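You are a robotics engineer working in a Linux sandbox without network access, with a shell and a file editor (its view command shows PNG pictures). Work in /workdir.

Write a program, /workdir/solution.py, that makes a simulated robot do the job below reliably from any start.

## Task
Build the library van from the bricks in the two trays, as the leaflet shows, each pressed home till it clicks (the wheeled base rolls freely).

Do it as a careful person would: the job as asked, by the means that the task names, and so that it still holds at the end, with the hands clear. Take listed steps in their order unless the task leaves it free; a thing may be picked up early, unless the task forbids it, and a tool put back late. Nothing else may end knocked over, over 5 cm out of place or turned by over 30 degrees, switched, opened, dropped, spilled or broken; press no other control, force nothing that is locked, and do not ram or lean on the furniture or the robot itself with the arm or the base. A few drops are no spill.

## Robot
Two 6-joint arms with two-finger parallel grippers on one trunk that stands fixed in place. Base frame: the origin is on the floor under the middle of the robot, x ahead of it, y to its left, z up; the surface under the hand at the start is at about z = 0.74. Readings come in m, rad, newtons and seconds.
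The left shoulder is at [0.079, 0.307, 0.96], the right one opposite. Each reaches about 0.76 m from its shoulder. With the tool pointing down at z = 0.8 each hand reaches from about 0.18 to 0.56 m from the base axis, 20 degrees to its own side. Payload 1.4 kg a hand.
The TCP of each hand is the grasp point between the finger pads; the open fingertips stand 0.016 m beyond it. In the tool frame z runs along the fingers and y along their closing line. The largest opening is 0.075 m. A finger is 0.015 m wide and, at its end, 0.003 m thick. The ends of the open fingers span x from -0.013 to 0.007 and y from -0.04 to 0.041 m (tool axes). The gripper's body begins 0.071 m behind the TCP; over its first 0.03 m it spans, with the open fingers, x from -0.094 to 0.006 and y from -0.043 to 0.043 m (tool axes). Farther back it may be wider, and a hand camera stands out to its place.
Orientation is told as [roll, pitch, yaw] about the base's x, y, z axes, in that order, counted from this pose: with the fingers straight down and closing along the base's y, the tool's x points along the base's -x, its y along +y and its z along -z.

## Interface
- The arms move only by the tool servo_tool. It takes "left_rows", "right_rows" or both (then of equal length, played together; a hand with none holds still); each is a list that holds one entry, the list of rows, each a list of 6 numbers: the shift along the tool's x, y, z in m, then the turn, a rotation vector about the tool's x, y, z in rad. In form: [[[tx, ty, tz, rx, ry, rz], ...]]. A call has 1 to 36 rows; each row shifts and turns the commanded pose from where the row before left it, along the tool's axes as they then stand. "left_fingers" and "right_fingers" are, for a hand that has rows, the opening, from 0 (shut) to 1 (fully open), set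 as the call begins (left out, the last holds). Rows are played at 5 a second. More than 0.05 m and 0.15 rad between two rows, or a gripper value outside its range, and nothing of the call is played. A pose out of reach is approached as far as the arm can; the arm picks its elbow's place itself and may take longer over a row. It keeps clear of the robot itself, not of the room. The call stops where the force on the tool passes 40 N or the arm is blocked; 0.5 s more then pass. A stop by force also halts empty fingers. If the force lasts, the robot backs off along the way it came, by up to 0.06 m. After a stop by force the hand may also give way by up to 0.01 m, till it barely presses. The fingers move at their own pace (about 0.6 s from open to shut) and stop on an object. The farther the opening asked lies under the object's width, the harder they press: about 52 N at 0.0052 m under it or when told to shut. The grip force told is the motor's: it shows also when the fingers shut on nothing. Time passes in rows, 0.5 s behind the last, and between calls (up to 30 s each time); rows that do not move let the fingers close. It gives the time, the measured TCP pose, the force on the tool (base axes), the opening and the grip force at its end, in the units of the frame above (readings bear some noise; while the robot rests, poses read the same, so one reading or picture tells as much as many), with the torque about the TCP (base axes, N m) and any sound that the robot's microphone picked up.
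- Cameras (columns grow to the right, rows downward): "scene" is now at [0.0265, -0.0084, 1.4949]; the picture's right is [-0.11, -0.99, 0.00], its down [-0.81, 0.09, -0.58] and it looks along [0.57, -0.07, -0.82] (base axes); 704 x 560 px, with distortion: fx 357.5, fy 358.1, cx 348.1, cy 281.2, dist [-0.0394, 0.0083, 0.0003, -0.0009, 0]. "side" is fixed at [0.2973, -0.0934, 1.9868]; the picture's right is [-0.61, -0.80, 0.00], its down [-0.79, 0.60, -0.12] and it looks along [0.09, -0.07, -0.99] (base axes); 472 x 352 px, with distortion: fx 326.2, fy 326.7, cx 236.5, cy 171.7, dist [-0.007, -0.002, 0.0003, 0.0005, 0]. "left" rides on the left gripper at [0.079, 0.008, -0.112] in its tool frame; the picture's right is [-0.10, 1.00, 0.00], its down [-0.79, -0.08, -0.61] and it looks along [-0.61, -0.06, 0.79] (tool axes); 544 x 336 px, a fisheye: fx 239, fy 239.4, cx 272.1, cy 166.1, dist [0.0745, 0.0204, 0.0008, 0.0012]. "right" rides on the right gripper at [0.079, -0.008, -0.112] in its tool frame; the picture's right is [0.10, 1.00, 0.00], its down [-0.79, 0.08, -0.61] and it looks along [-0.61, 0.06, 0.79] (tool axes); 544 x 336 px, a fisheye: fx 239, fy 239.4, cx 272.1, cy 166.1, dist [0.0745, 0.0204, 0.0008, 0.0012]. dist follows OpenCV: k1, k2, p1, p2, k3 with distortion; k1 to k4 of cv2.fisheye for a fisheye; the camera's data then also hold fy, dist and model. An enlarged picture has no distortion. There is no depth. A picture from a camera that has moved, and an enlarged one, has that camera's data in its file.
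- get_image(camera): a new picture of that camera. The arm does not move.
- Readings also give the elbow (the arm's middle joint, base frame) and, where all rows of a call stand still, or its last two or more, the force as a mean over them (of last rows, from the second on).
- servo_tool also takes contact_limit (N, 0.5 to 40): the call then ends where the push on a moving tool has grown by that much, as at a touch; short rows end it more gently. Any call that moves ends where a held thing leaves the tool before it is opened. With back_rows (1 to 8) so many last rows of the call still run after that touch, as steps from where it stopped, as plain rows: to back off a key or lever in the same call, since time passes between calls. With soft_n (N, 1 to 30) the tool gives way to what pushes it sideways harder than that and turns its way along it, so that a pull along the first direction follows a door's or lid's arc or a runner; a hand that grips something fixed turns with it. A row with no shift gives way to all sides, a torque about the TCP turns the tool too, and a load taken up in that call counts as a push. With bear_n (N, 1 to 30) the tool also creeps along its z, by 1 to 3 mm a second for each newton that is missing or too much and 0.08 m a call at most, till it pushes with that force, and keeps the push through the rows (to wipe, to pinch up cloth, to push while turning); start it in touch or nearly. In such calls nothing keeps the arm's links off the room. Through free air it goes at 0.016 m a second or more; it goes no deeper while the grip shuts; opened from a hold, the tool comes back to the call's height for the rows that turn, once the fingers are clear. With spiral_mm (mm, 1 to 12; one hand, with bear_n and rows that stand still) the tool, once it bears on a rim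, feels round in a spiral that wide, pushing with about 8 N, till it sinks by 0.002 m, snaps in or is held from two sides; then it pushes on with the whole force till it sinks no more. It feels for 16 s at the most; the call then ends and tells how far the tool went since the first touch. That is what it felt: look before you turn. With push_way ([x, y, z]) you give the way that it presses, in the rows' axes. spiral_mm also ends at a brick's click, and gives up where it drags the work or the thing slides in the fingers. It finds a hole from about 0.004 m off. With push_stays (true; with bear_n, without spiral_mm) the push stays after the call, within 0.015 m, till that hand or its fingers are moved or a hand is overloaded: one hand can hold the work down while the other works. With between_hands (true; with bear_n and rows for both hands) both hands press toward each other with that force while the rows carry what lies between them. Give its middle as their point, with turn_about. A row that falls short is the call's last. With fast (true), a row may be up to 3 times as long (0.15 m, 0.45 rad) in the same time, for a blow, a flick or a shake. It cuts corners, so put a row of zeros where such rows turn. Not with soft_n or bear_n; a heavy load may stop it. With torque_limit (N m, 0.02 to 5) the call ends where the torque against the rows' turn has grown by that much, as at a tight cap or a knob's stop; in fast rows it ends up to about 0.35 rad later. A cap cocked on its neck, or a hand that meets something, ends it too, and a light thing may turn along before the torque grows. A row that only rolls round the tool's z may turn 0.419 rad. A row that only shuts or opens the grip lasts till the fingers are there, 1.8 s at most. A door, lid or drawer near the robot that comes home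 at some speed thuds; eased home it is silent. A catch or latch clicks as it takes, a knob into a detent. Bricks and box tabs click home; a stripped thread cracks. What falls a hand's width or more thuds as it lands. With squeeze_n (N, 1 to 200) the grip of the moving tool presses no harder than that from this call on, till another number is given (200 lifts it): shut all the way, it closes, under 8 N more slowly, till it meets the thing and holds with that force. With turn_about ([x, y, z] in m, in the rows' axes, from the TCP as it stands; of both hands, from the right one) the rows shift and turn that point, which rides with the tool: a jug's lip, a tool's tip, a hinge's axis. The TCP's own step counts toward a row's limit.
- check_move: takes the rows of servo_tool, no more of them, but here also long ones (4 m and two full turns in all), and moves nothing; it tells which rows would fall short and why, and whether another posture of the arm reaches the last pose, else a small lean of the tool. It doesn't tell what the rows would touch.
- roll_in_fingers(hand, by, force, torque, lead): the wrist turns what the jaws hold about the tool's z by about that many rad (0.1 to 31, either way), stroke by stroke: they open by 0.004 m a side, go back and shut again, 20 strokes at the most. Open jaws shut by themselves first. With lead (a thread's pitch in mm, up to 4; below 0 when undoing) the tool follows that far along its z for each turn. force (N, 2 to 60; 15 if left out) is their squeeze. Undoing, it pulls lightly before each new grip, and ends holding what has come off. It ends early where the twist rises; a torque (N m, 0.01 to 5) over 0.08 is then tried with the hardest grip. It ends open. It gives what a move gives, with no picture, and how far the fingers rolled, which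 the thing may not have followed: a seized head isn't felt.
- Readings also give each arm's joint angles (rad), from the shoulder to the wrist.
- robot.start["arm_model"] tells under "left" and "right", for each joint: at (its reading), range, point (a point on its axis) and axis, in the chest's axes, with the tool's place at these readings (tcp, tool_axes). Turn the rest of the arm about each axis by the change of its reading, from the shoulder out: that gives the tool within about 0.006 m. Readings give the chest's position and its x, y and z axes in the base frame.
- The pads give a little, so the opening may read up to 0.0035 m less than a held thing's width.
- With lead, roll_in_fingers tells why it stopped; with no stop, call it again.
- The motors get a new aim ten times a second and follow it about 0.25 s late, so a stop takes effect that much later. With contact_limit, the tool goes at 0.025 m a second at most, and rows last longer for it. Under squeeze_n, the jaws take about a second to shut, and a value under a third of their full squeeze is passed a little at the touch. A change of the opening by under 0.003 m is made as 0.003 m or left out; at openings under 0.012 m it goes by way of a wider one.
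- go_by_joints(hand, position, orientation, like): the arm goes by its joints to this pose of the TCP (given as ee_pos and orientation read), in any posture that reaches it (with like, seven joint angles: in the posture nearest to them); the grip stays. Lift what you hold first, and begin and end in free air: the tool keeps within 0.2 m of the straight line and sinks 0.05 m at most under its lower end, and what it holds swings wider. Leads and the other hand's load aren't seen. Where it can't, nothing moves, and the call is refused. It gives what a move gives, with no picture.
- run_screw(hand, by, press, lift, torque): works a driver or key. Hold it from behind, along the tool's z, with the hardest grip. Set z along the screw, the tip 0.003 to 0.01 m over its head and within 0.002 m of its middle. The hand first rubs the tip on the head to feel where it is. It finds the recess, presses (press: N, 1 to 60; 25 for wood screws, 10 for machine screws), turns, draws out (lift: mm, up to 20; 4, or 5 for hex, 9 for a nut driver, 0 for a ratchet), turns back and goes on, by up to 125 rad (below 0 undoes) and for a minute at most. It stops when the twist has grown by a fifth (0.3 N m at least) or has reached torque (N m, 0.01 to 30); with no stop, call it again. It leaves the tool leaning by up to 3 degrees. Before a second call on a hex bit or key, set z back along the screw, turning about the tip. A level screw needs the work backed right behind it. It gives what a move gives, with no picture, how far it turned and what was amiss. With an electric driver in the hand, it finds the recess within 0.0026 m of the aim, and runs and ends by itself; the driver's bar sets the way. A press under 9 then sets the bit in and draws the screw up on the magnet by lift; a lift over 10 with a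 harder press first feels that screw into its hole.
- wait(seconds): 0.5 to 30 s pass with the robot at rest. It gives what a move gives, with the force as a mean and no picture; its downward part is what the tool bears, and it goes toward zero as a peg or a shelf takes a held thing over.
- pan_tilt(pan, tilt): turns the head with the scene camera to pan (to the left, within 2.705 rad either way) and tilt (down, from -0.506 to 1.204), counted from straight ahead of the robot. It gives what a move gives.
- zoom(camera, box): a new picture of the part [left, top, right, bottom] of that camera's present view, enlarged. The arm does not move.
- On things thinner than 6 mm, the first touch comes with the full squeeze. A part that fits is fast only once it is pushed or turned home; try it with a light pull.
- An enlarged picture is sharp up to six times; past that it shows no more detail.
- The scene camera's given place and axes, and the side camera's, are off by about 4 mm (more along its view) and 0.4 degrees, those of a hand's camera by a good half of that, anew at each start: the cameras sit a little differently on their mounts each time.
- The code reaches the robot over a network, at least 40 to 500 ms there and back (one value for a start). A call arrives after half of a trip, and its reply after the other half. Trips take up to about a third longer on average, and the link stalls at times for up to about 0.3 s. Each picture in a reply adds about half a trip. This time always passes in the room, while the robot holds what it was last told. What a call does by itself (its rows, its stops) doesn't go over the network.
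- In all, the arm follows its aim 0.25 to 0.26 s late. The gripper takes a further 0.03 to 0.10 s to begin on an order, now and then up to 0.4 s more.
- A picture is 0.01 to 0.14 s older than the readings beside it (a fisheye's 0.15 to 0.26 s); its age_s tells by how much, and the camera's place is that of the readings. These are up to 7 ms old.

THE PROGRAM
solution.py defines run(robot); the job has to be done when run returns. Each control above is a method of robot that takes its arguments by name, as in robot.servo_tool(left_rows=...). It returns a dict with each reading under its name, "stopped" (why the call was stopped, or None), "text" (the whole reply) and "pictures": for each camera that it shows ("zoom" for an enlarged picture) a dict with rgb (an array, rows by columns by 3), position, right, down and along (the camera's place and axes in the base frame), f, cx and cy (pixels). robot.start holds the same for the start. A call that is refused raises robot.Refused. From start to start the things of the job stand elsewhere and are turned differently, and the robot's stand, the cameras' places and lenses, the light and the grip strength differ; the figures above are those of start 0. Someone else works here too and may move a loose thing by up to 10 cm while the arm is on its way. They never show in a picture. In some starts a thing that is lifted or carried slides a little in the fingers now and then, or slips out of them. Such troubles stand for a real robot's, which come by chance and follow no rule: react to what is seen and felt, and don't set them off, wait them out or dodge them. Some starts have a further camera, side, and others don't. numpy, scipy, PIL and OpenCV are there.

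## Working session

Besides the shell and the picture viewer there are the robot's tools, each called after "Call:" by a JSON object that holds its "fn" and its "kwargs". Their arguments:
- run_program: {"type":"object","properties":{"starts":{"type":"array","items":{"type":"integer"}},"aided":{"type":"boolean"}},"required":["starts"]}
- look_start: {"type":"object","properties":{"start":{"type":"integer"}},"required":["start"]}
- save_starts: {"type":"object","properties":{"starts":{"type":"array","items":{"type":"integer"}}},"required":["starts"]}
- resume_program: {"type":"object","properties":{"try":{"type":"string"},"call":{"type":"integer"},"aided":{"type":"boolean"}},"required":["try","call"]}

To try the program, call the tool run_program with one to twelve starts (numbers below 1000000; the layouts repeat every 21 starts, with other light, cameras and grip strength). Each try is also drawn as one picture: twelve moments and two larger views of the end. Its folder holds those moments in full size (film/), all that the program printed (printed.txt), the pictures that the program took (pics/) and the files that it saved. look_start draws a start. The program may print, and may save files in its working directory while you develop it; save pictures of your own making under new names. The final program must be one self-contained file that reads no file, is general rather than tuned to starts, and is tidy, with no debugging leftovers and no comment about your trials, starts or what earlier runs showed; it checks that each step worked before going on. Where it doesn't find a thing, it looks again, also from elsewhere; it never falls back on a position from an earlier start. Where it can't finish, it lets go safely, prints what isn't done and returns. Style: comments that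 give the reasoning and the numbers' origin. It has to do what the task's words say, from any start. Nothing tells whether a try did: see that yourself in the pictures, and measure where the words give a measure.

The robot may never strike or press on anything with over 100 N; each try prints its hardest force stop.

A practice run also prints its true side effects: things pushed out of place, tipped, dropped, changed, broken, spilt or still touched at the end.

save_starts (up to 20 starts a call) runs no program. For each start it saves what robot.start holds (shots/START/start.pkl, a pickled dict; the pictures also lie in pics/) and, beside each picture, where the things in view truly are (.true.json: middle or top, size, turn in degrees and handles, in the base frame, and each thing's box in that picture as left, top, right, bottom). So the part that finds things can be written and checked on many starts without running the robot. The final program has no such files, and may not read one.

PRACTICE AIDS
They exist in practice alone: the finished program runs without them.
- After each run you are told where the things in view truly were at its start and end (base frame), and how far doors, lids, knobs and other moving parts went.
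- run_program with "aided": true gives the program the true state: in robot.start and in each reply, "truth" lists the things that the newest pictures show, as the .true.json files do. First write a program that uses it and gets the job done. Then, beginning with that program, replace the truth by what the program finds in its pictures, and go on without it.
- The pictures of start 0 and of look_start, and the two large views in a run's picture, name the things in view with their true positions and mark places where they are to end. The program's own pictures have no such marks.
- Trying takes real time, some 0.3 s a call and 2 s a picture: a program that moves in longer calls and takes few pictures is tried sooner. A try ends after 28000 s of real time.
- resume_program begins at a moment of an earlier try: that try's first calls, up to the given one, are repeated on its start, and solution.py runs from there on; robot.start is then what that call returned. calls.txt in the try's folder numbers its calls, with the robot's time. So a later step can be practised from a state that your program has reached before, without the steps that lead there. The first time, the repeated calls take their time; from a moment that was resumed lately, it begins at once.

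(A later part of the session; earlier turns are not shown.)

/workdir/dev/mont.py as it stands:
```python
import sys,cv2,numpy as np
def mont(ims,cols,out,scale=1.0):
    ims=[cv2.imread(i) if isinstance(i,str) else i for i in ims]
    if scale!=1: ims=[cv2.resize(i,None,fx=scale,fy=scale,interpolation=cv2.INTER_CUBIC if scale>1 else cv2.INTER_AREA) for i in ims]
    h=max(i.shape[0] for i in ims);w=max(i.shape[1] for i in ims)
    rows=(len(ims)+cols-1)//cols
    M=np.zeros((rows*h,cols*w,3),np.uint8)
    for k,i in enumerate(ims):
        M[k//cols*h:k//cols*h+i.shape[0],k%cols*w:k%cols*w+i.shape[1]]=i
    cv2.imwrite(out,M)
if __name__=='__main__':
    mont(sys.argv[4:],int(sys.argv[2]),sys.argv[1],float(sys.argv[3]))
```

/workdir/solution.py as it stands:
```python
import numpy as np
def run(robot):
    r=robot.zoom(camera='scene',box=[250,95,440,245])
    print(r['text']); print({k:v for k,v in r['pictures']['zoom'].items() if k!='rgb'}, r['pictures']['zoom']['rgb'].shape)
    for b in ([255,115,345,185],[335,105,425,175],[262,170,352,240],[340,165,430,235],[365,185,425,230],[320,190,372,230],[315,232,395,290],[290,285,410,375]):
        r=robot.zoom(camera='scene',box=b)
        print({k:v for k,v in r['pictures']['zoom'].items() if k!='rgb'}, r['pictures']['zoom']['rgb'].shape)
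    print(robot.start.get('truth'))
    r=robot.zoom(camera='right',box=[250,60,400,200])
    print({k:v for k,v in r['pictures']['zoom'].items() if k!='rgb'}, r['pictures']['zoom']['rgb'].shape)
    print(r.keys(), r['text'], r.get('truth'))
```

View /workdir/dev/m1.png

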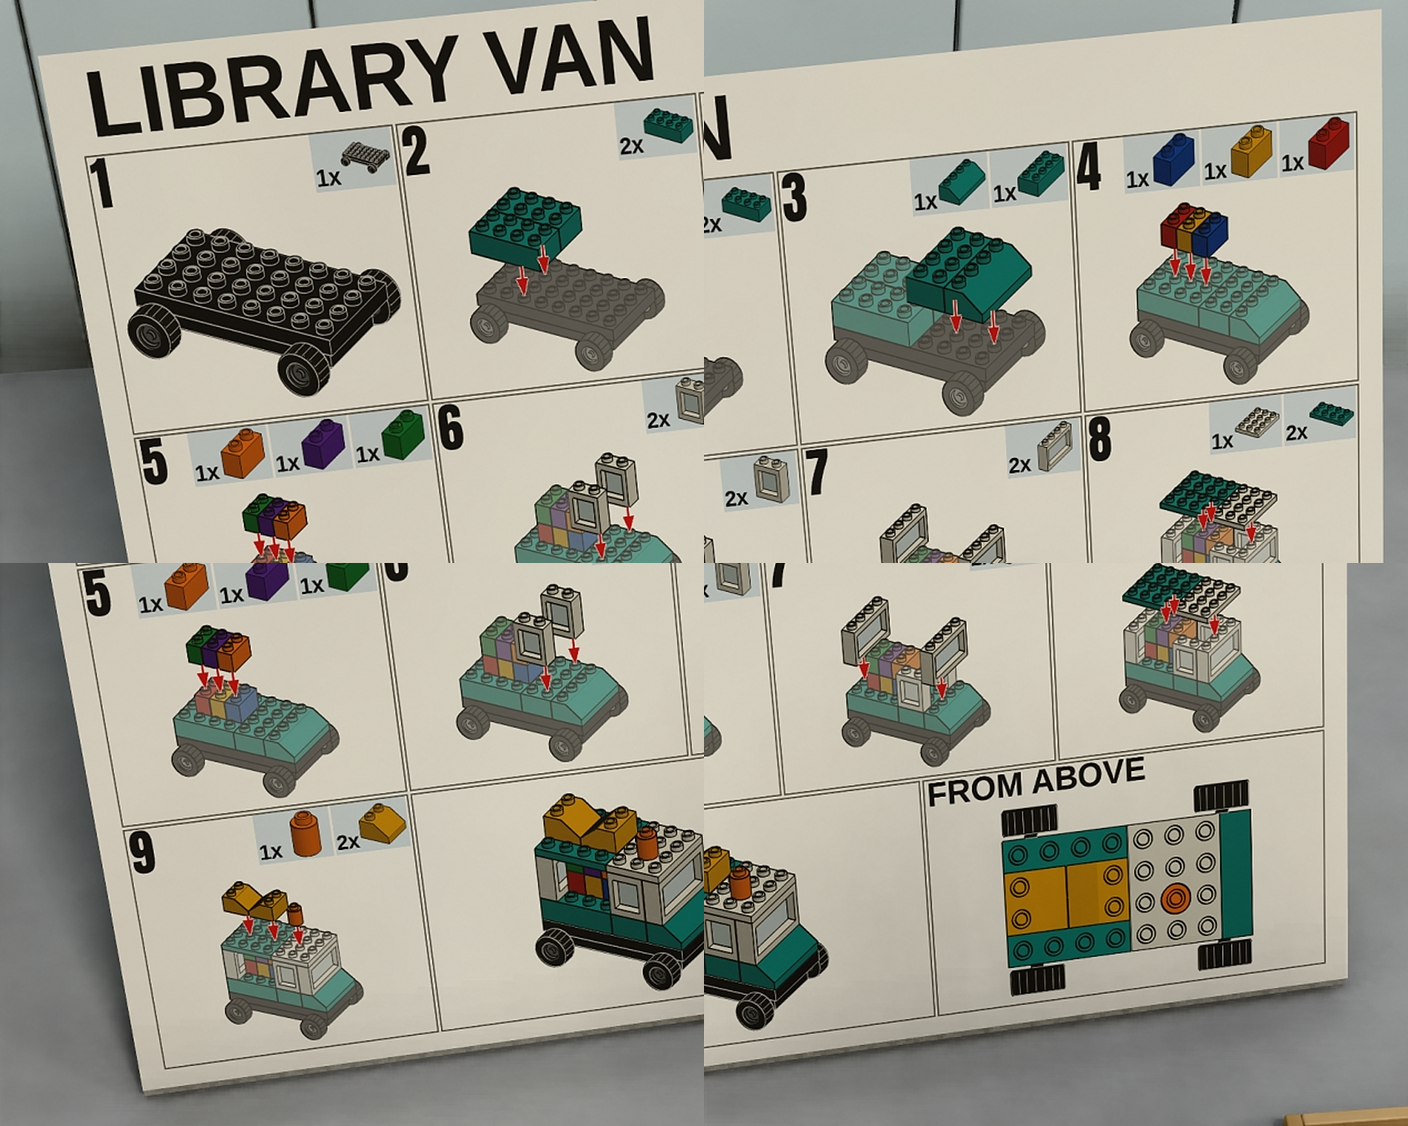

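View /workdir/dev/m2.png

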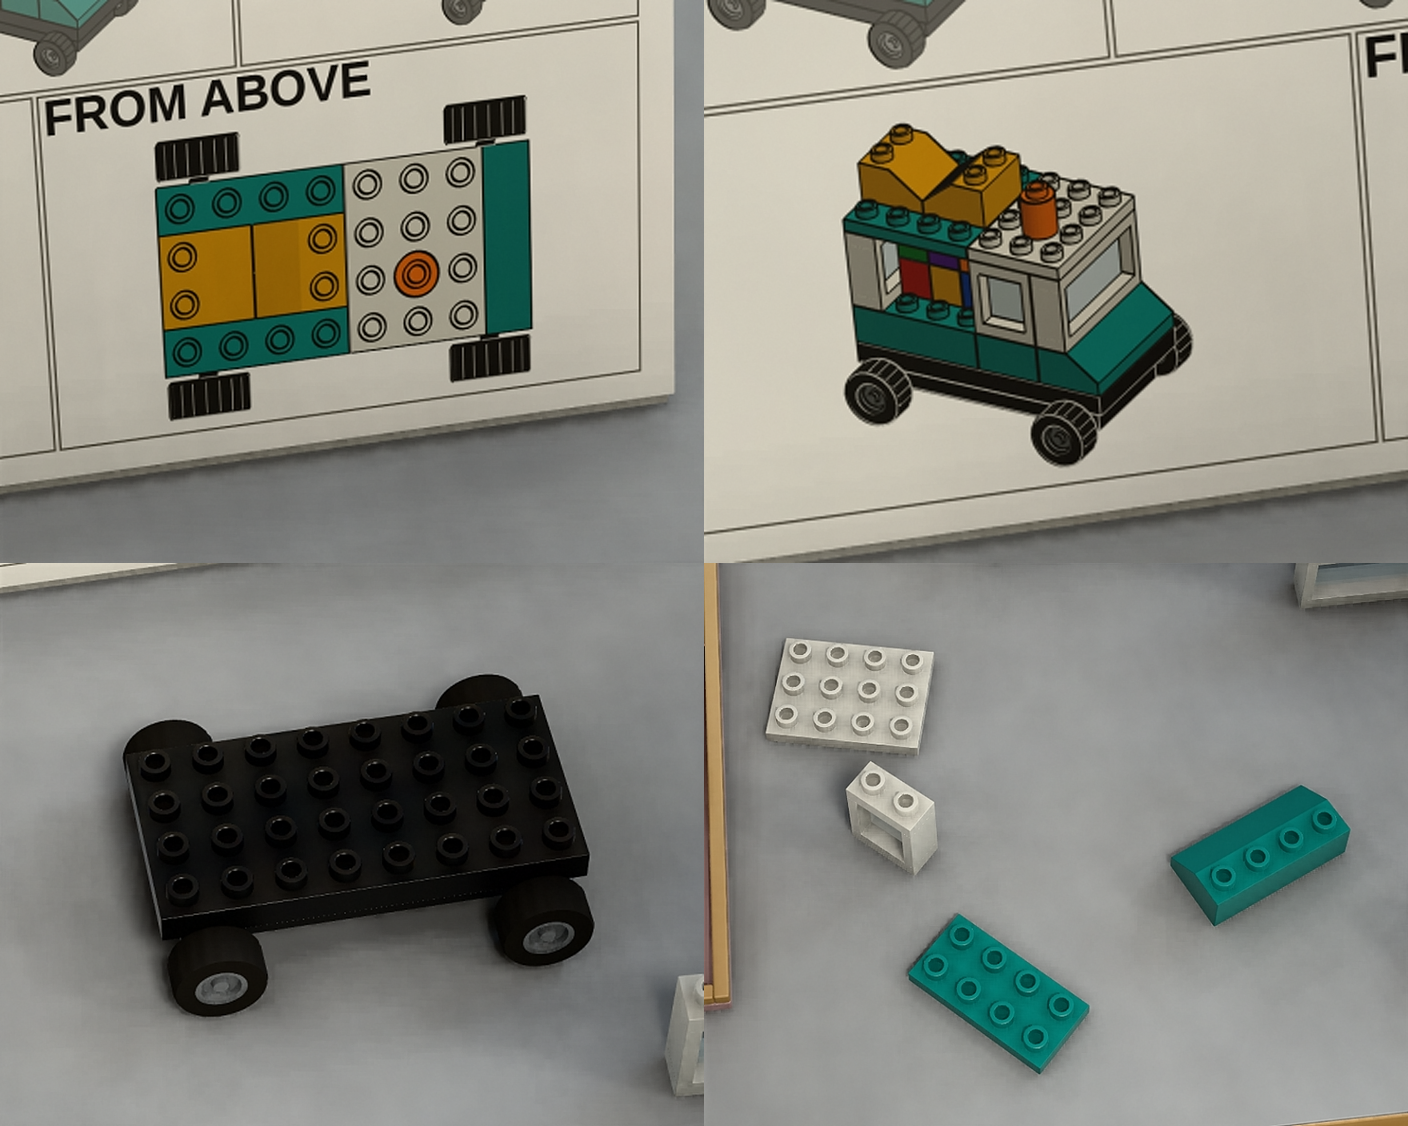

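View /workdir/runs/002_start0/pics/010_zoom.png

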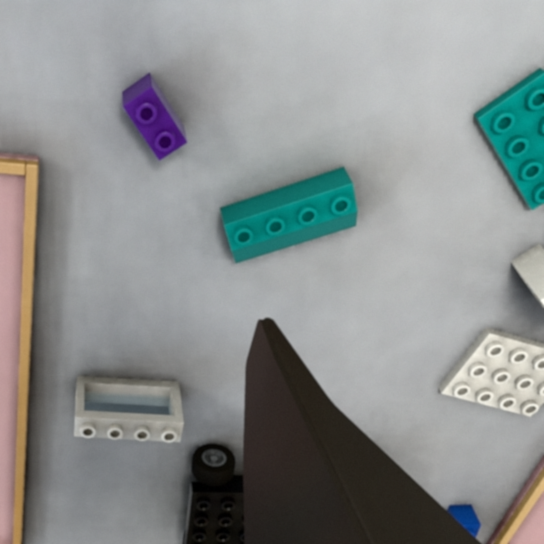

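```bash
cd /workdir; python3 - <<'E'
import json,glob,numpy as np,pickle
allr=[]
for s in range(20):
    th={}
    for f in glob.glob(f'shots/{s}/pics/*.true.json'):
        for t in json.load(open(f))['things']: th[(t['name'],tuple(t['centre']))]=t
    th=list(th.values())
    b=[t for t in th if 'base' in t['name']]
    r=[min(np.hypot(t['centre'][0]-.06,t['centre'][1]-y) for y in(.3,-.3)) for t in th]
    allr+=r
    c=np.array([t['centre'] for t in th])
    d=pickle.load(open(f'shots/{s}/start.pkl','rb'))
    print(s,len(th),b[0]['centre'] if b else None,b[0]['yaw'] if b else None,'rmax %.2f rmin %.2f'%(max(r),min(r)),c.min(0)[:2],c.max(0)[:2],set(t['tilt'] for t in th),sorted(set(t['foot_top_z'][0] for t in th)),d['chest position'],list(d['pictures']),d['pictures']['scene']['rgb'].shape,d['pictures']['left']['rgb'].shape,d['pictures']['left']['f'])
print(np.histogram(allr,np.arange(.2,.75,.05)))
E
```

```text
0 16 [0.611, -0.098, 0.758] 94.0 rmax 0.63 rmin 0.30 [ 0.33 -0.58] [0.63  0.423] {0} [0.74, 0.746] [-0.0001, 0.0, 0.9601] ['scene', 'right', 'left', 'side'] (560, 704, 3) (336, 544, 3) 239.0
1 16 [0.48, -0.037, 0.758] 158.0 rmax 0.65 rmin 0.27 [ 0.33  -0.421] [0.703 0.364] {0} [0.74, 0.746] [0.0002, 0.0, 0.9599] ['scene', 'right', 'left', 'side'] (560, 704, 3) (336, 544, 3) 239.0
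2 16 [0.463, 0.006, 0.758] -157.0 rmax 0.66 rmin 0.29 [ 0.298 -0.518] [0.653 0.477] {0} [0.74, 0.746] [-0.0001, 0.0001, 0.96] ['scene', 'right', 'left', 'side'] (560, 704, 3) (336, 544, 3) 239.0
3 16 [0.51, 0.001, 0.758] -91.0 rmax 0.60 rmin 0.25 [ 0.28  -0.423] [0.617 0.492] {0} [0.74, 0.746] [0.0001, 0.0, 0.96] ['scene', 'right', 'left', 'side'] (560, 704, 3) (336, 544, 3) 239.0
4 16 [0.548, -0.062, 0.758] 174.0 rmax 0.58 rmin 0.20 [ 0.261 -0.461] [0.635 0.475] {0} [0.74, 0.746] [-0.0, 0.0001, 0.9599] ['scene', 'right', 'left', 'side'] (560, 704, 3) (336, 544, 3) 239.0
5 16 [0.598, 0.042, 0.758] 13.0 rmax 0.63 rmin 0.32 [ 0.326 -0.461] [0.647 0.576] {0} [0.74, 0.746] [0.0002, 0.0, 0.9598] ['scene', 'right', 'left', 'side'] (560, 704, 3) (336, 544, 3) 239.0
6 16 [0.55, 0.068, 0.758] -93.0 rmax 0.69 rmin 0.34 [ 0.34  -0.447] [0.699 0.462] {0} [0.74, 0.746] [-0.0, 0.0, 0.96] ['scene', 'right', 'left', 'side'] (560, 704, 3) (336, 544, 3) 239.0
7 16 [0.509, -0.059, 0.758] -57.0 rmax 0.57 rmin 0.22 [ 0.267 -0.558] [0.611 0.418] {0} [0.74, 0.746] [0.0002, 0.0, 0.9599] ['scene', 'right', 'left', 'side'] (560, 704, 3) (336, 544, 3) 239.0
8 16 [0.58, 0.006, 0.758] 165.0 rmax 0.70 rmin 0.31 [ 0.361 -0.528] [0.701 0.407] {0} [0.74, 0.746] [0.0001, -0.0, 0.96] ['scene', 'right', 'left', 'side'] (560, 704, 3) (336, 544, 3) 239.0
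9 16 [0.498, 0.054, 0.758] -87.0 rmax 0.55 rmin 0.24 [ 0.276 -0.358] [0.609 0.549] {0} [0.74, 0.746] [0.0001, 0.0, 0.96] ['scene', 'right', 'left', 'side'] (560, 704, 3) (336, 544, 3) 239.0
10 16 [0.525, 0.053, 0.758] 10.0 rmax 0.66 rmin 0.31 [ 0.324 -0.465] [0.655 0.573] {0} [0.74, 0.746] [0.0002, -0.0001, 0.96] ['scene', 'right', 'left', 'side'] (560, 704, 3) (336, 544, 3) 239.0
11 16 [0.58, -0.123, 0.758] 158.0 rmax 0.55 rmin 0.34 [ 0.288 -0.576] [0.595 0.376] {0} [0.74, 0.746] [-0.0, -0.0002, 0.9599] ['scene', 'right', 'left', 'side'] (560, 704, 3) (336, 544, 3) 239.0
12 16 [0.615, -0.06, 0.758] -74.0 rmax 0.63 rmin 0.28 [ 0.334 -0.464] [0.656 0.412] {0} [0.74, 0.746] [0.0, 0.0001, 0.96] ['scene', 'right', 'left', 'side'] (560, 704, 3) (336, 544, 3) 239.0
13 16 [0.485, -0.04, 0.758] 132.0 rmax 0.50 rmin 0.33 [ 0.289 -0.564] [0.556 0.426] {0} [0.74, 0.746] [-0.0, -0.0001, 0.96] ['scene', 'right', 'left', 'side'] (560, 704, 3) (336, 544, 3) 239.0
14 16 [0.559, -0.065, 0.758] 93.0 rmax 0.56 rmin 0.27 [ 0.313 -0.594] [0.614 0.374] {0} [0.74, 0.746] [-0.0, 0.0, 0.9599] ['scene', 'right', 'left', 'side'] (560, 704, 3) (336, 544, 3) 239.0
15 16 [0.501, -0.014, 0.758] 97.0 rmax 0.54 rmin 0.26 [ 0.29  -0.516] [0.571 0.537] {0} [0.74, 0.746] [0.0002, 0.0001, 0.9601] ['scene', 'right', 'left', 'side'] (560, 704, 3) (336, 544, 3) 239.0
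16 16 [0.534, -0.041, 0.758] 73.0 rmax 0.66 rmin 0.30 [ 0.316 -0.519] [0.664 0.429] {0} [0.74, 0.746] [-0.0001, 0.0, 0.9599] ['scene', 'right', 'left', 'side'] (560, 704, 3) (336, 544, 3) 239.0
17 16 [0.456, 0.005, 0.758] -3.0 rmax 0.55 rmin 0.20 [ 0.263 -0.519] [0.581 0.391] {0} [0.74, 0.746] [-0.0001, -0.0001, 0.96] ['scene', 'right', 'left', 'side'] (560, 704, 3) (336, 544, 3) 239.0
18 16 [0.504, 0.009, 0.758] -73.0 rmax 0.66 rmin 0.28 [ 0.285 -0.4  ] [0.656 0.542] {0} [0.74, 0.746] [-0.0002, 0.0002, 0.96] ['scene', 'right', 'left', 'side'] (560, 704, 3) (336, 544, 3) 239.0
19 16 [0.55, -0.121, 0.758] -151.0 rmax 0.59 rmin 0.25 [ 0.28  -0.599] [0.643 0.401] {0} [0.74, 0.746] [-0.0001, -0.0001, 0.9599] ['scene', 'right', 'left', 'side'] (560, 704, 3) (336, 544, 3) 239.0
(array([10, 18, 32, 54, 51, 46, 59, 30, 14,  5]), array([0.2 , 0.25, 0.3 , 0.35, 0.4 , 0.45, 0.5 , 0.55, 0.6 , 0.65, 0.7 ]))
```

```bash
cd /workdir; cat > dev/e1.py <<'E'
import numpy as np, time, os, sys, pickle
from scipy.spatial.transform import Rotation as Ro
R0=np.diag([-1.,1,-1])
def rot(o): return Ro.from_euler('xyz',o).as_matrix()@R0
def run(robot):
    print(os.getcwd(), os.path.exists('/workdir/dev/mont.py'), [a for a in dir(robot) if a[0]!='_'])
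    log=[]
    h='right'
    p=np.array(robot.start[h+'_ee_pos']);R=rot(robot.start[h+'_orientation'])
    def show(tag,r):
        print(tag,'t',r['time'],'err mm',np.round((np.array(r[h+'_ee_pos'])-p)*1e3,1),'rot',np.round(np.degrees(Ro.from_matrix(rot(r[h+'_orientation'])@R.T).as_rotvec()),2),r[h+'_joint angles'],r[h+'_contact_force'],r['stopped'],list(r['pictures']), 'real %.2f'%(time.time()-t0))
    def move(d,n,z=0,**k):
        nonlocal p,t0
        t0=time.time()
        rows=[list(R.T@np.array(d)/n)+[0,0,0]]*n+[[0]*6]*z
        r=robot.servo_tool(right_rows=[rows],**k); p=p+np.array(d); show(str(d),r); return r
    t0=time.time()
    r=move([0,0,0],1); print(r['text'])
    for i in range(2): move([0,0,0],1)
    print(robot.check_move(right_rows=[[[0,0,0.05,0,0,0]]])['text'])
    print(robot.check_move(right_rows=[[[-0.4,0,0.15,0,0,0]]])['text'])
    move([.1,.1,-.12],6)
    move([0,0,0],1)
    r=robot.wait(seconds=2); show('wait',r)
    for ax in range(3):
        for sg in (1,-1):
            for i in range(6):
                d=[0,0,0]; d[ax]=sg*.002
                move(d,1)
    for o in (1,.6,.43,.2,0):
        r=move([0,0,0],1,right_fingers=o); print(r['right_grip_width'],r['right_grasp_force'])
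        t0=time.time(); robot.get_image(camera='right'); print('img',time.time()-t0)
        t0=time.time(); r=robot.zoom(camera='right',box=[172,60,372,260]); print('zoom',time.time()-t0,r['text'],r['pictures']['zoom']['rgb'].shape)
    r=robot.go_by_joints(hand='right',position=[.35,-.1,.9],orientation=[0,0,1.57]); print(r['text'])
    r=robot.pan_tilt(pan=0,tilt=1.0); print(r['text'],list(r['pictures']))
    robot.get_image(camera='scene')
    robot.zoom(camera='scene',box=[310,180,530,380])
    r=robot.go_by_joints(hand='right',position=[.4,-.1,.9],orientation=[0,-.9,1.57]); print(r['text'])
    robot.get_image(camera='scene')
    robot.zoom(camera='scene',box=[340,180,560,380])
E
cp dev/e1.py solution.py
```

```text
(no output)
```

Call:
{"fn": "run_program", "kwargs": {"starts": [0]}}

```text
start 0: the program ran to its end; ended at 68 s after 66 calls; force stops 0; side effects: none; picture: runs/003_start0/film.png
truly, at the start (base frame, m): black wheeled base middle [0.611, -0.098, 0.758], turned 94.0 degrees; teal two-by-four brick middle [0.582, -0.46, 0.758], turned 59.0 degrees; teal two-by-four brick middle [0.58, -0.373, 0.758], turned -9.0 degrees; teal two-by-four brick middle [0.625, 0.245, 0.758], turned -83.0 degrees; teal two-by-four sloped brick middle [0.401, -0.141, 0.752], turned 25.0 degrees; red one-by-two brick middle [0.523, 0.302, 0.758], turned -158.0 degrees; yellow one-by-two brick middle [0.516, 0.121, 0.758], turned 61.0 degrees; blue one-by-two brick middle [0.63, 0.037, 0.752], turned -172.0 degrees; green one-by-two brick middle [0.489, -0.436, 0.758], turned 102.0 degrees; purple one-by-two brick middle [0.352, -0.217, 0.752], turned -141.0 degrees; orange one-by-two brick middle [0.387, 0.195, 0.758], turned -40.0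 degrees; white one-by-two window frame middle [0.425, 0.003, 0.761], turned 48.0 degrees; white one-by-two window frame middle [0.364, -0.58, 0.761], turned 34.0 degrees; white one-by-four window frame middle [0.526, -0.212, 0.761], turned 90.0 degrees; white one-by-four window frame middle [0.33, -0.471, 0.761], turned -45.0 degrees; teal two-by-four building plate middle [0.393, 0.423, 0.745], turned 144.0 degrees
truly, at the end (base frame, m): black wheeled base middle [0.611, -0.098, 0.758], turned 94.0 degrees; teal two-by-four brick middle [0.582, -0.46, 0.758], turned 59.0 degrees; teal two-by-four brick middle [0.58, -0.373, 0.758], turned -9.0 degrees; teal two-by-four brick middle [0.625, 0.245, 0.758], turned -83.0 degrees; teal two-by-four sloped brick middle [0.401, -0.141, 0.752], turned 25.0 degrees; red one-by-two brick middle [0.523, 0.302, 0.758], turned -158.0 degrees; yellow one-by-two brick middle [0.516, 0.121, 0.758], turned 61.0 degrees; blue one-by-two brick middle [0.63, 0.037, 0.752], turned -172.0 degrees; green one-by-two brick middle [0.489, -0.436, 0.758], turned 102.0 degrees; purple one-by-two brick middle [0.352, -0.217, 0.752], turned -141.0 degrees; orange one-by-two brick middle [0.387, 0.195, 0.758], turned -40.0 degrees; white one-by-two window frame middle [0.425, 0.003, 0.761], turned 48.0 degrees; white one-by-two window frame middle [0.364, -0.58, 0.761], turned 34.0 degrees; white one-by-four window frame middle [0.526, -0.212, 0.761], turned 90.0 degrees; white one-by-four window frame middle [0.33, -0.471, 0.761], turned -45.0 degrees; teal two-by-four building plate middle [0.393, 0.423, 0.745], turned 144.0 degrees

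[0, 0, 0] t 60.6 err mm [-2.   2.8 -4.5] rot [-0.23  0.92 -0.17] [0.37, 0.62, 0.0, 1.424, 1.114, 1.581, 0.372] [4.7, 2.9, -0.6] None [] real 0.66
0.0 39.4
img 0.7986986637115479
zoom 1.0693342685699463 2.46 times; it has an f, cx and cy of its own (544, 544, 3)
time: 63.2
left_ee_pos: [0.2969, 0.4002, 0.9711]
left_orientation: [0.004, 0.021, 0.009]
left_contact_force: [0.0, -0.8, -0.4]
left_torque: [0.03, 0.05, -0.02]
left_grip_width: 0.075
left_grasp_force: 0.1
left_joint angles: [-0.339, 0.117, 0.0, 1.742, 1.302, 1.58, -0.33]
left_elbow: [0.1079, 0.3171, 1.2221]
right_ee_pos: [0.349, -0.0982, 0.8967]
right_orientation: [0.002, 0.005, 1.466]
right_contact_force: [4.0, 3.7, 0.7]
right_torque: [0.01, -0.01, -0.03]
right_grip_width: 0.0
right_grasp_force: 40.0
right_joint angles: [0.698, 0.468, 0.0, 1.578, 1.101, 1.573, -0.768]
right_elbow: [0.1671, -0.211, 1.196]
chest position: [-0.0001, 0.0, 0.9601]
chest axes: [[1.0, 0.0, 0.0], [0.0, 1.0, 0.0], [0.0, 0.0, 1.0]]
head pan, tilt: [-0.115, 0.956]
time: 64.6
left_ee_pos: [0.2969, 0.4002, 0.9711]
left_orientation: [0.004, 0.021, 0.009]
left_contact_force: [-0.1, 0.1, 0.0]
left_torque: [0.0, -0.03, 0.03]
left_grip_width: 0.075
left_grasp_force: 0.0
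left_joint angles: [-0.339, 0.117, 0.0, 1.742, 1.302, 1.58, -0.33]
left_elbow: [0.1079, 0.3171, 1.2221]
right_ee_pos: [0.352, -0.0979, 0.8961]
right_orientation: [0.005, 0.007, 1.559]
right_contact_force: [4.0, 3.7, 1.0]
right_torque: [0.01, -0.02, -0.05]
right_grip_width: 0.0
right_grasp_force: 40.0
right_joint angles: [0.702, 0.468, 0.0, 1.581, 1.101, 1.573, -0.857]
right_elbow: [0.1661, -0.2101, 1.196]
chest position: [-0.0001, 0.0, 0.9601]
chest axes: [[1.0, 0.0, 0.0], [0.0, 1.0, 0.0], [0.0, 0.0, 1.0]]
head pan, tilt: [0.0, 1.002] []
time: 67.2
left_ee_pos: [0.2969, 0.4001, 0.9711]
left_orientation: [0.004, 0.021, 0.009]
left_contact_force: [0.4, -0.3, 0.7]
left_torque: [0.01, 0.02, 0.0]
left_grip_width: 0.075
left_grasp_force: 0.0
left_joint angles: [-0.339, 0.117, 0.0, 1.742, 1.302, 1.58, -0.33]
left_elbow: [0.1079, 0.3171, 1.2221]
right_ee_pos: [0.3946, -0.1161, 0.8838]
right_orientation: [0.093, -0.78, 1.445]
right_contact_force: [3.8, 0.9, 0.2]
right_torque: [-0.09, 0.11, -0.05]
right_grip_width: 0.0
right_grasp_force: 40.2
right_joint angles: [0.279, 0.326, 0.0, 1.92, 0.63, 0.824, -1.098]
right_elbow: [0.161, -0.2712, 1.2099]
chest position: [-0.0001, 0.0, 0.9601]
chest axes: [[1.0, 0.0, 0.0], [0.0, 1.0, 0.0], [0.0, 0.0, 1.0]]
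head pan, tilt: [0.0, 1.002]
```

```bash
cd /workdir; grep -v "^left_\|^chest\|^head" runs/003_start0/printed.txt | cut -c1-330 | head -72; ls runs/003_start0/pics/*.png | tr '\n' ' '
```

```text
/workdir/runs/003_start0 True ['Refused', 'start']
[0, 0, 0] t 0.9 err mm [ 0.  -0.2  0. ] rot [0. 0. 0.] [0.164, 0.08, 0.0, 1.655, 1.405, 1.583, 0.161] [1.3, -0.3, 0.1] None [] real 0.45
time: 0.9
right_ee_pos: [0.3052, -0.2543, 1.0016]
right_orientation: [-0.012, -0.004, 0.003]
right_contact_force: [1.3, -0.3, 0.1]
right_mean force: [0.05, -0.07, 0.31]
right_torque: [0.03, 0.01, 0.0]
right_grip_width: 0.075
right_grasp_force: 0.1
right_joint angles: [0.164, 0.08, 0.0, 1.655, 1.405, 1.583, 0.161]
right_elbow: [0.1011, -0.2929, 1.2229]
right joints allow a turn about the tool's z of: [1.92, -2.269]
[0, 0, 0] t 2.0 err mm [ 0.  -0.2  0. ] rot [0. 0. 0.] [0.164, 0.08, 0.0, 1.655, 1.405, 1.583, 0.161] [0.1, 0.6, 1.0] None [] real 0.49
[0, 0, 0] t 3.0 err mm [ 0.  -0.2  0. ] rot [0. 0. 0.] [0.164, 0.08, 0.0, 1.655, 1.405, 1.583, 0.161] [1.4, 1.0, -0.1] None [] real 0.49
every row is in reach
right hand would fall short: row 1 (row 1: joint 4 at its end (1 is at the shoulder); short by 0.226 m and 0.0 rad; no clear posture reaches the last pose from here)
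[0.1, 0.1, -0.12] t 5.9 err mm [-7.5 -5.1  1.2] rot [-0.36  1.26  0.75] [0.36, 0.588, 0.0, 1.452, 1.124, 1.581, 0.342] [-4.1, -2.4, -1.5] None [] real 1.03
[0, 0, 0] t 7.1 err mm [-5.6 -3.9  1. ] rot [-0.12  0.86  0.29] [0.36, 0.59, 0.0, 1.447, 1.119, 1.581, 0.351] [-5.7, -2.9, -0.5] None [] real 3.30
wait t 9.9 err mm [-5.6 -3.9  1. ] rot [-0.12  0.86  0.29] [0.36, 0.59, 0.0, 1.447, 1.119, 1.581, 0.351] [-5.0, -2.4, -0.6] None [] real 4.51
[0.002, 0, 0] t 11.1 err mm [-4.7 -2.6  3.1] rot [-0.    0.34  0.34] [0.36, 0.592, 0.0, 1.436, 1.121, 1.581, 0.351] [-6.0, -2.6, -1.3] None [] real 0.57
[0.002, 0, 0] t 12.2 err mm [-3.8 -1.7  3.3] rot [0.06 0.11 0.34] [0.36, 0.599, 0.0, 1.422, 1.121, 1.581, 0.351] [-5.5, -2.7, -0.8] None [] real 0.82
[0.002, 0, 0] t 13.4 err mm [-4.  -1.1  2.5] rot [0.06 0.06 0.34] [0.36, 0.606, 0.0, 1.414, 1.121, 1.581, 0.351] [-6.7, -1.9, -1.4] None [] real 0.53
[0.002, 0, 0] t 14.4 err mm [-2.9 -0.7  2.8] rot [ 0.29 -0.29  0.23] [0.358, 0.613, 0.0, 1.401, 1.122, 1.581, 0.351] [-6.7, -2.3, -0.9] None [] real 0.51
[0.002, 0, 0] t 15.5 err mm [-1.9 -0.2  2.9] rot [ 0.4  -0.46  0.12] [0.356, 0.62, 0.0, 1.388, 1.122, 1.581, 0.351] [-5.5, -1.8, -1.5] None [] real 0.51
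[0.002, 0, 0] t 16.5 err mm [-2.1  0.7  2.8] rot [ 0.4  -0.57  0.12] [0.356, 0.628, 0.0, 1.375, 1.126, 1.581, 0.351] [-5.8, -2.8, -0.3] None [] real 0.53
[-0.002, 0, 0] t 17.6 err mm [-0.2  0.9  2.8] rot [ 0.4  -0.57  0.23] [0.356, 0.628, 0.0, 1.375, 1.127, 1.581, 0.351] [-4.0, -2.1, -0.8] None [] real 0.87
[-0.002, 0, 0] t 18.7 err mm [1.5 1.1 2.8] rot [ 0.4  -0.57  0.23] [0.358, 0.627, 0.0, 1.377, 1.126, 1.581, 0.351] [0.2, -0.1, 0.4] None [] real 0.50
[-0.002, 0, 0] t 19.8 err mm [3.6 1.4 2.7] rot [ 0.4  -0.57  0.35] [0.36, 0.627, 0.0, 1.379, 1.124, 1.581, 0.351] [2.6, 0.9, 1.5] None [] real 0.48
[-0.002, 0, 0] t 20.9 err mm [3.2 0.8 1. ] rot [ 0.17 -0.23  0.34] [0.36, 0.627, 0.0, 1.388, 1.124, 1.581, 0.351] [2.7, 0.4, 1.4] None [] real 0.48
[-0.002, 0, 0] t 22.0 err mm [ 2.5 -0.1 -0.9] rot [0.11 0.34 0.29] [0.36, 0.625, 0.0, 1.398, 1.124, 1.581, 0.351] [3.3, 1.2, 0.7] None [] real 0.48
[-0.002, 0, 0] t 23.1 err mm [ 0.6 -1.4 -3.4] rot [-0.23  0.92  0.34] [0.36, 0.625, 0.0, 1.412, 1.122, 1.581, 0.351] [5.5, 1.3, 0.6] None [] real 0.85
[0, 0.002, 0] t 24.2 err mm [ 0.6 -2.9 -3.5] rot [-0.23  0.92  0.23] [0.361, 0.625, 0.0, 1.412, 1.122, 1.581, 0.354] [4.4, 1.5, 1.2] None [] real 0.52
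[0, 0.002, 0] t 25.3 err mm [-0.3 -2.8 -3.6] rot [-0.23  0.92  0.34] [0.367, 0.625, 0.0, 1.412, 1.122, 1.581, 0.358] [3.4, 1.1, 0.6] None [] real 0.54
[0, 0.002, 0] t 26.6 err mm [-0.6 -3.4 -3.6] rot [-0.23  0.92  0.34] [0.37, 0.625, 0.0, 1.412, 1.122, 1.581, 0.363] [2.0, 0.4, 0.2] None [] real 0.60
[0, 0.002, 0] t 27.7 err mm [-1.5 -3.6 -3.5] rot [-0.23  0.92  0.34] [0.375, 0.625, 0.0, 1.412, 1.122, 1.581, 0.367] [1.4, 0.4, 0.4] None [] real 0.51
[0, 0.002, 0] t 28.7 err mm [-2.1 -3.7 -3.7] rot [-0.24  1.03  0.34] [0.379, 0.625, 0.0, 1.412, 1.124, 1.581, 0.372] [-0.4, -0.1, -0.4] None [] real 0.84
[0, 0.002, 0] t 29.9 err mm [-2.8 -4.  -3.7] rot [-0.23  0.92  0.34] [0.384, 0.625, 0.0, 1.412, 1.124, 1.581, 0.375] [-1.0, -1.4, -1.2] None [] real 0.55
[0, -0.002, 0] t 31.0 err mm [-2.8 -1.9 -3.7] rot [-0.23  0.92  0.23] [0.384, 0.625, 0.0, 1.412, 1.122, 1.581, 0.377] [1.1, -0.5, 0.4] None [] real 0.53
[0, -0.002, 0] t 32.0 err mm [-2.5 -0.5 -3.7] rot [-0.23  0.92  0.12] [0.382, 0.625, 0.0, 1.412, 1.122, 1.581, 0.377] [-0.5, -0.7, -0.8] None [] real 0.52
[0, -0.002, 0] t 33.1 err mm [-2.4  0.6 -3.5] rot [-0.23  0.92  0.06] [0.38, 0.625, 0.0, 1.412, 1.122, 1.581, 0.377] [2.7, 0.9, 0.9] None [] real 0.53
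[0, -0.002, 0] t 34.2 err mm [-1.9  2.  -3.6] rot [-0.23  0.92 -0.06] [0.379, 0.625, 0.0, 1.412, 1.122, 1.581, 0.375] [3.2, 2.0, -0.2] None [] real 0.90
[0, -0.002, 0] t 35.3 err mm [-1.8  3.9 -3.7] rot [-0.23  0.92 -0.06] [0.379, 0.625, 0.0, 1.414, 1.121, 1.581, 0.375] [3.6, 1.9, -0.4] None [] real 0.58
[0, -0.002, 0] t 36.4 err mm [-1.3  3.5 -4.3] rot [-0.23  0.92 -0.29] [0.372, 0.625, 0.0, 1.415, 1.121, 1.581, 0.372] [4.3, 2.1, 1.6] None [] real 0.55
[0, 0, 0.002] t 37.5 err mm [-1.3  3.4 -6.3] rot [-0.23  1.03 -0.17] [0.372, 0.625, 0.0, 1.415, 1.121, 1.581, 0.37] [4.9, 1.6, -0.7] None [] real 0.53
[0, 0, 0.002] t 38.7 err mm [-1.3  3.5 -8.3] rot [-0.23  1.03 -0.06] [0.372, 0.625, 0.0, 1.415, 1.121, 1.581, 0.37] [2.8, 2.0, -0.1] None [] real 0.61
[0, 0, 0.002] t 39.8 err mm [ -1.5   3.4 -10.2] rot [-0.23  1.03 -0.06] [0.372, 0.625, 0.0, 1.414, 1.122, 1.581, 0.37] [1.1, 1.8, -1.3] None [] real 0.84
[0, 0, 0.002] t 40.9 err mm [ -2.5   3.  -11.9] rot [-0.35  1.26 -0.11] [0.372, 0.625, 0.0, 1.414, 1.126, 1.581, 0.37] [1.9, 1.5, -2.1] None [] real 0.50
[0, 0, 0.002] t 42.0 err mm [ -3.7   2.4 -12.9] rot [-0.4   1.55 -0.05] [0.372, 0.623, 0.0, 1.414, 1.133, 1.581, 0.37] [1.1, 1.1, -1.6] None [] real 0.54
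[0, 0, 0.002] t 43.2 err mm [ -5.2   2.  -13.6] rot [-0.63  1.83 -0.16] [0.372, 0.621, 0.0, 1.414, 1.141, 1.581, 0.37] [0.1, 0.9, -2.1] None [] real 0.54
[0, 0, -0.002] t 44.3 err mm [ -5.3   1.9 -11.5] rot [-0.63  1.83 -0.16] [0.372, 0.621, 0.0, 1.414, 1.141, 1.581, 0.37] [0.2, 1.0, -2.4] None [] real 0.52
[0, 0, -0.002] t 45.3 err mm [-5.2  2.  -9.5] rot [-0.52  1.83 -0.17] [0.372, 0.621, 0.0, 1.414, 1.141, 1.581, 0.37] [0.6, 0.9, -1.2] None [] real 0.84
[0, 0, -0.002] t 46.4 err mm [-5.2  2.  -7.6] rot [-0.52  1.83 -0.17] [0.372, 0.62, 0.0, 1.414, 1.14, 1.581, 0.37] [2.5, 1.3, -0.7] None [] real 0.47
[0, 0, -0.002] t 47.5 err mm [-4.7  2.2 -5.8] rot [-0.52  1.72 -0.17] [0.372, 0.62, 0.0, 1.415, 1.138, 1.581, 0.37] [2.7, 1.9, 0.0] None [] real 0.48
[0, 0, -0.002] t 48.5 err mm [-3.5  2.6 -4.1] rot [-0.46  1.32 -0.17] [0.372, 0.62, 0.0, 1.415, 1.131, 1.581, 0.37] [4.2, 1.5, 0.8] None [] real 0.48
[0, 0, -0.002] t 49.6 err mm [-1.9  3.  -3.2] rot [-0.23  1.03 -0.06] [0.372, 0.62, 0.0, 1.417, 1.122, 1.581, 0.37] [4.1, 2.7, 1.6] None [] real 0.48
[0, 0, 0] t 50.7 err mm [-1.6  3.1 -3.4] rot [-0.23  0.92 -0.06] [0.372, 0.62, 0.0, 1.419, 1.121, 1.581, 0.37] [4.1, 2.6, -0.1] None [] real 0.79
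0.075 0.1
img 0.8810806274414062
zoom 0.897369384765625 2.46 times; it has an f, cx and cy of its own (544, 544, 3)
[0, 0, 0] t 53.1 err mm [-2.   2.8 -4.6] rot [-0.23  0.92 -0.17] [0.37, 0.62, 0.0, 1.424, 1.114, 1.581, 0.37] [5.2, 2.7, 1.6] None [] real 0.66
0.045 0.1
img 0.7577488422393799
zoom 0.8691589832305908 2.46 times; it has an f, cx and cy of its own (544, 544, 3)
[0, 0, 0] t 55.7 err mm [-2.   2.8 -4.5] rot [-0.23  0.92 -0.17] [0.37, 0.62, 0.0, 1.424, 1.114, 1.581, 0.372] [3.3, 2.9, 0.4] None [] real 0.65
0.0321 0.1
img 1.2127642631530762
zoom 0.7685039043426514 2.46 times; it has an f, cx and cy of its own (544, 544, 3)
[0, 0, 0] t 58.1 err mm [-2.   2.8 -4.5] rot [-0.23  0.92 -0.17] [0.37, 0.62, 0.0, 1.424, 1.114, 1.581, 0.372] [4.8, 2.7, 0.9] None [] real 0.64
0.015 0.2
img 0.7767117023468018
zoom 0.9709765911102295 2.46 times; it has an f, cx and cy of its own (544, 544, 3)
runs/003_start0/pics/000_left.png runs/003_start0/pics/000_right.png runs/003_start0/pics/000_scene.png runs/003_start0/pics/000_side.png runs/003_start0/pics/055_right.png runs/003_start0/pics/056_zoom.png runs/003_start0/pics/058_right.png runs/003_start0/pics/059_zoom.png runs/003_start0/pics/062_right.png runs/003_start0/pics/063_zoom.png runs/003_start0/pics/065_right.png runs/003_start0/pics/066_zoom.png runs/003_start0/pics/068_right.png runs/003_start0/pics/070_zoom.png runs/003_start0/pics/073_scene.png runs/003_start0/pics/074_zoom.png runs/003_start0/pics/076_scene.png runs/003_start0/pics/077_zoom.png 
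```

```bash
cd /workdir; P=runs/003_start0/pics; python3 dev/mont.py dev/m1.png 3 0.9 $P/055_right.png $P/062_right.png $P/068_right.png $P/056_zoom.png $P/063_zoom.png $P/070_zoom.png; python3 dev/mont.py dev/m2.png 2 1 $P/074_zoom.png $P/077_zoom.png
```

```text
(no output)
```

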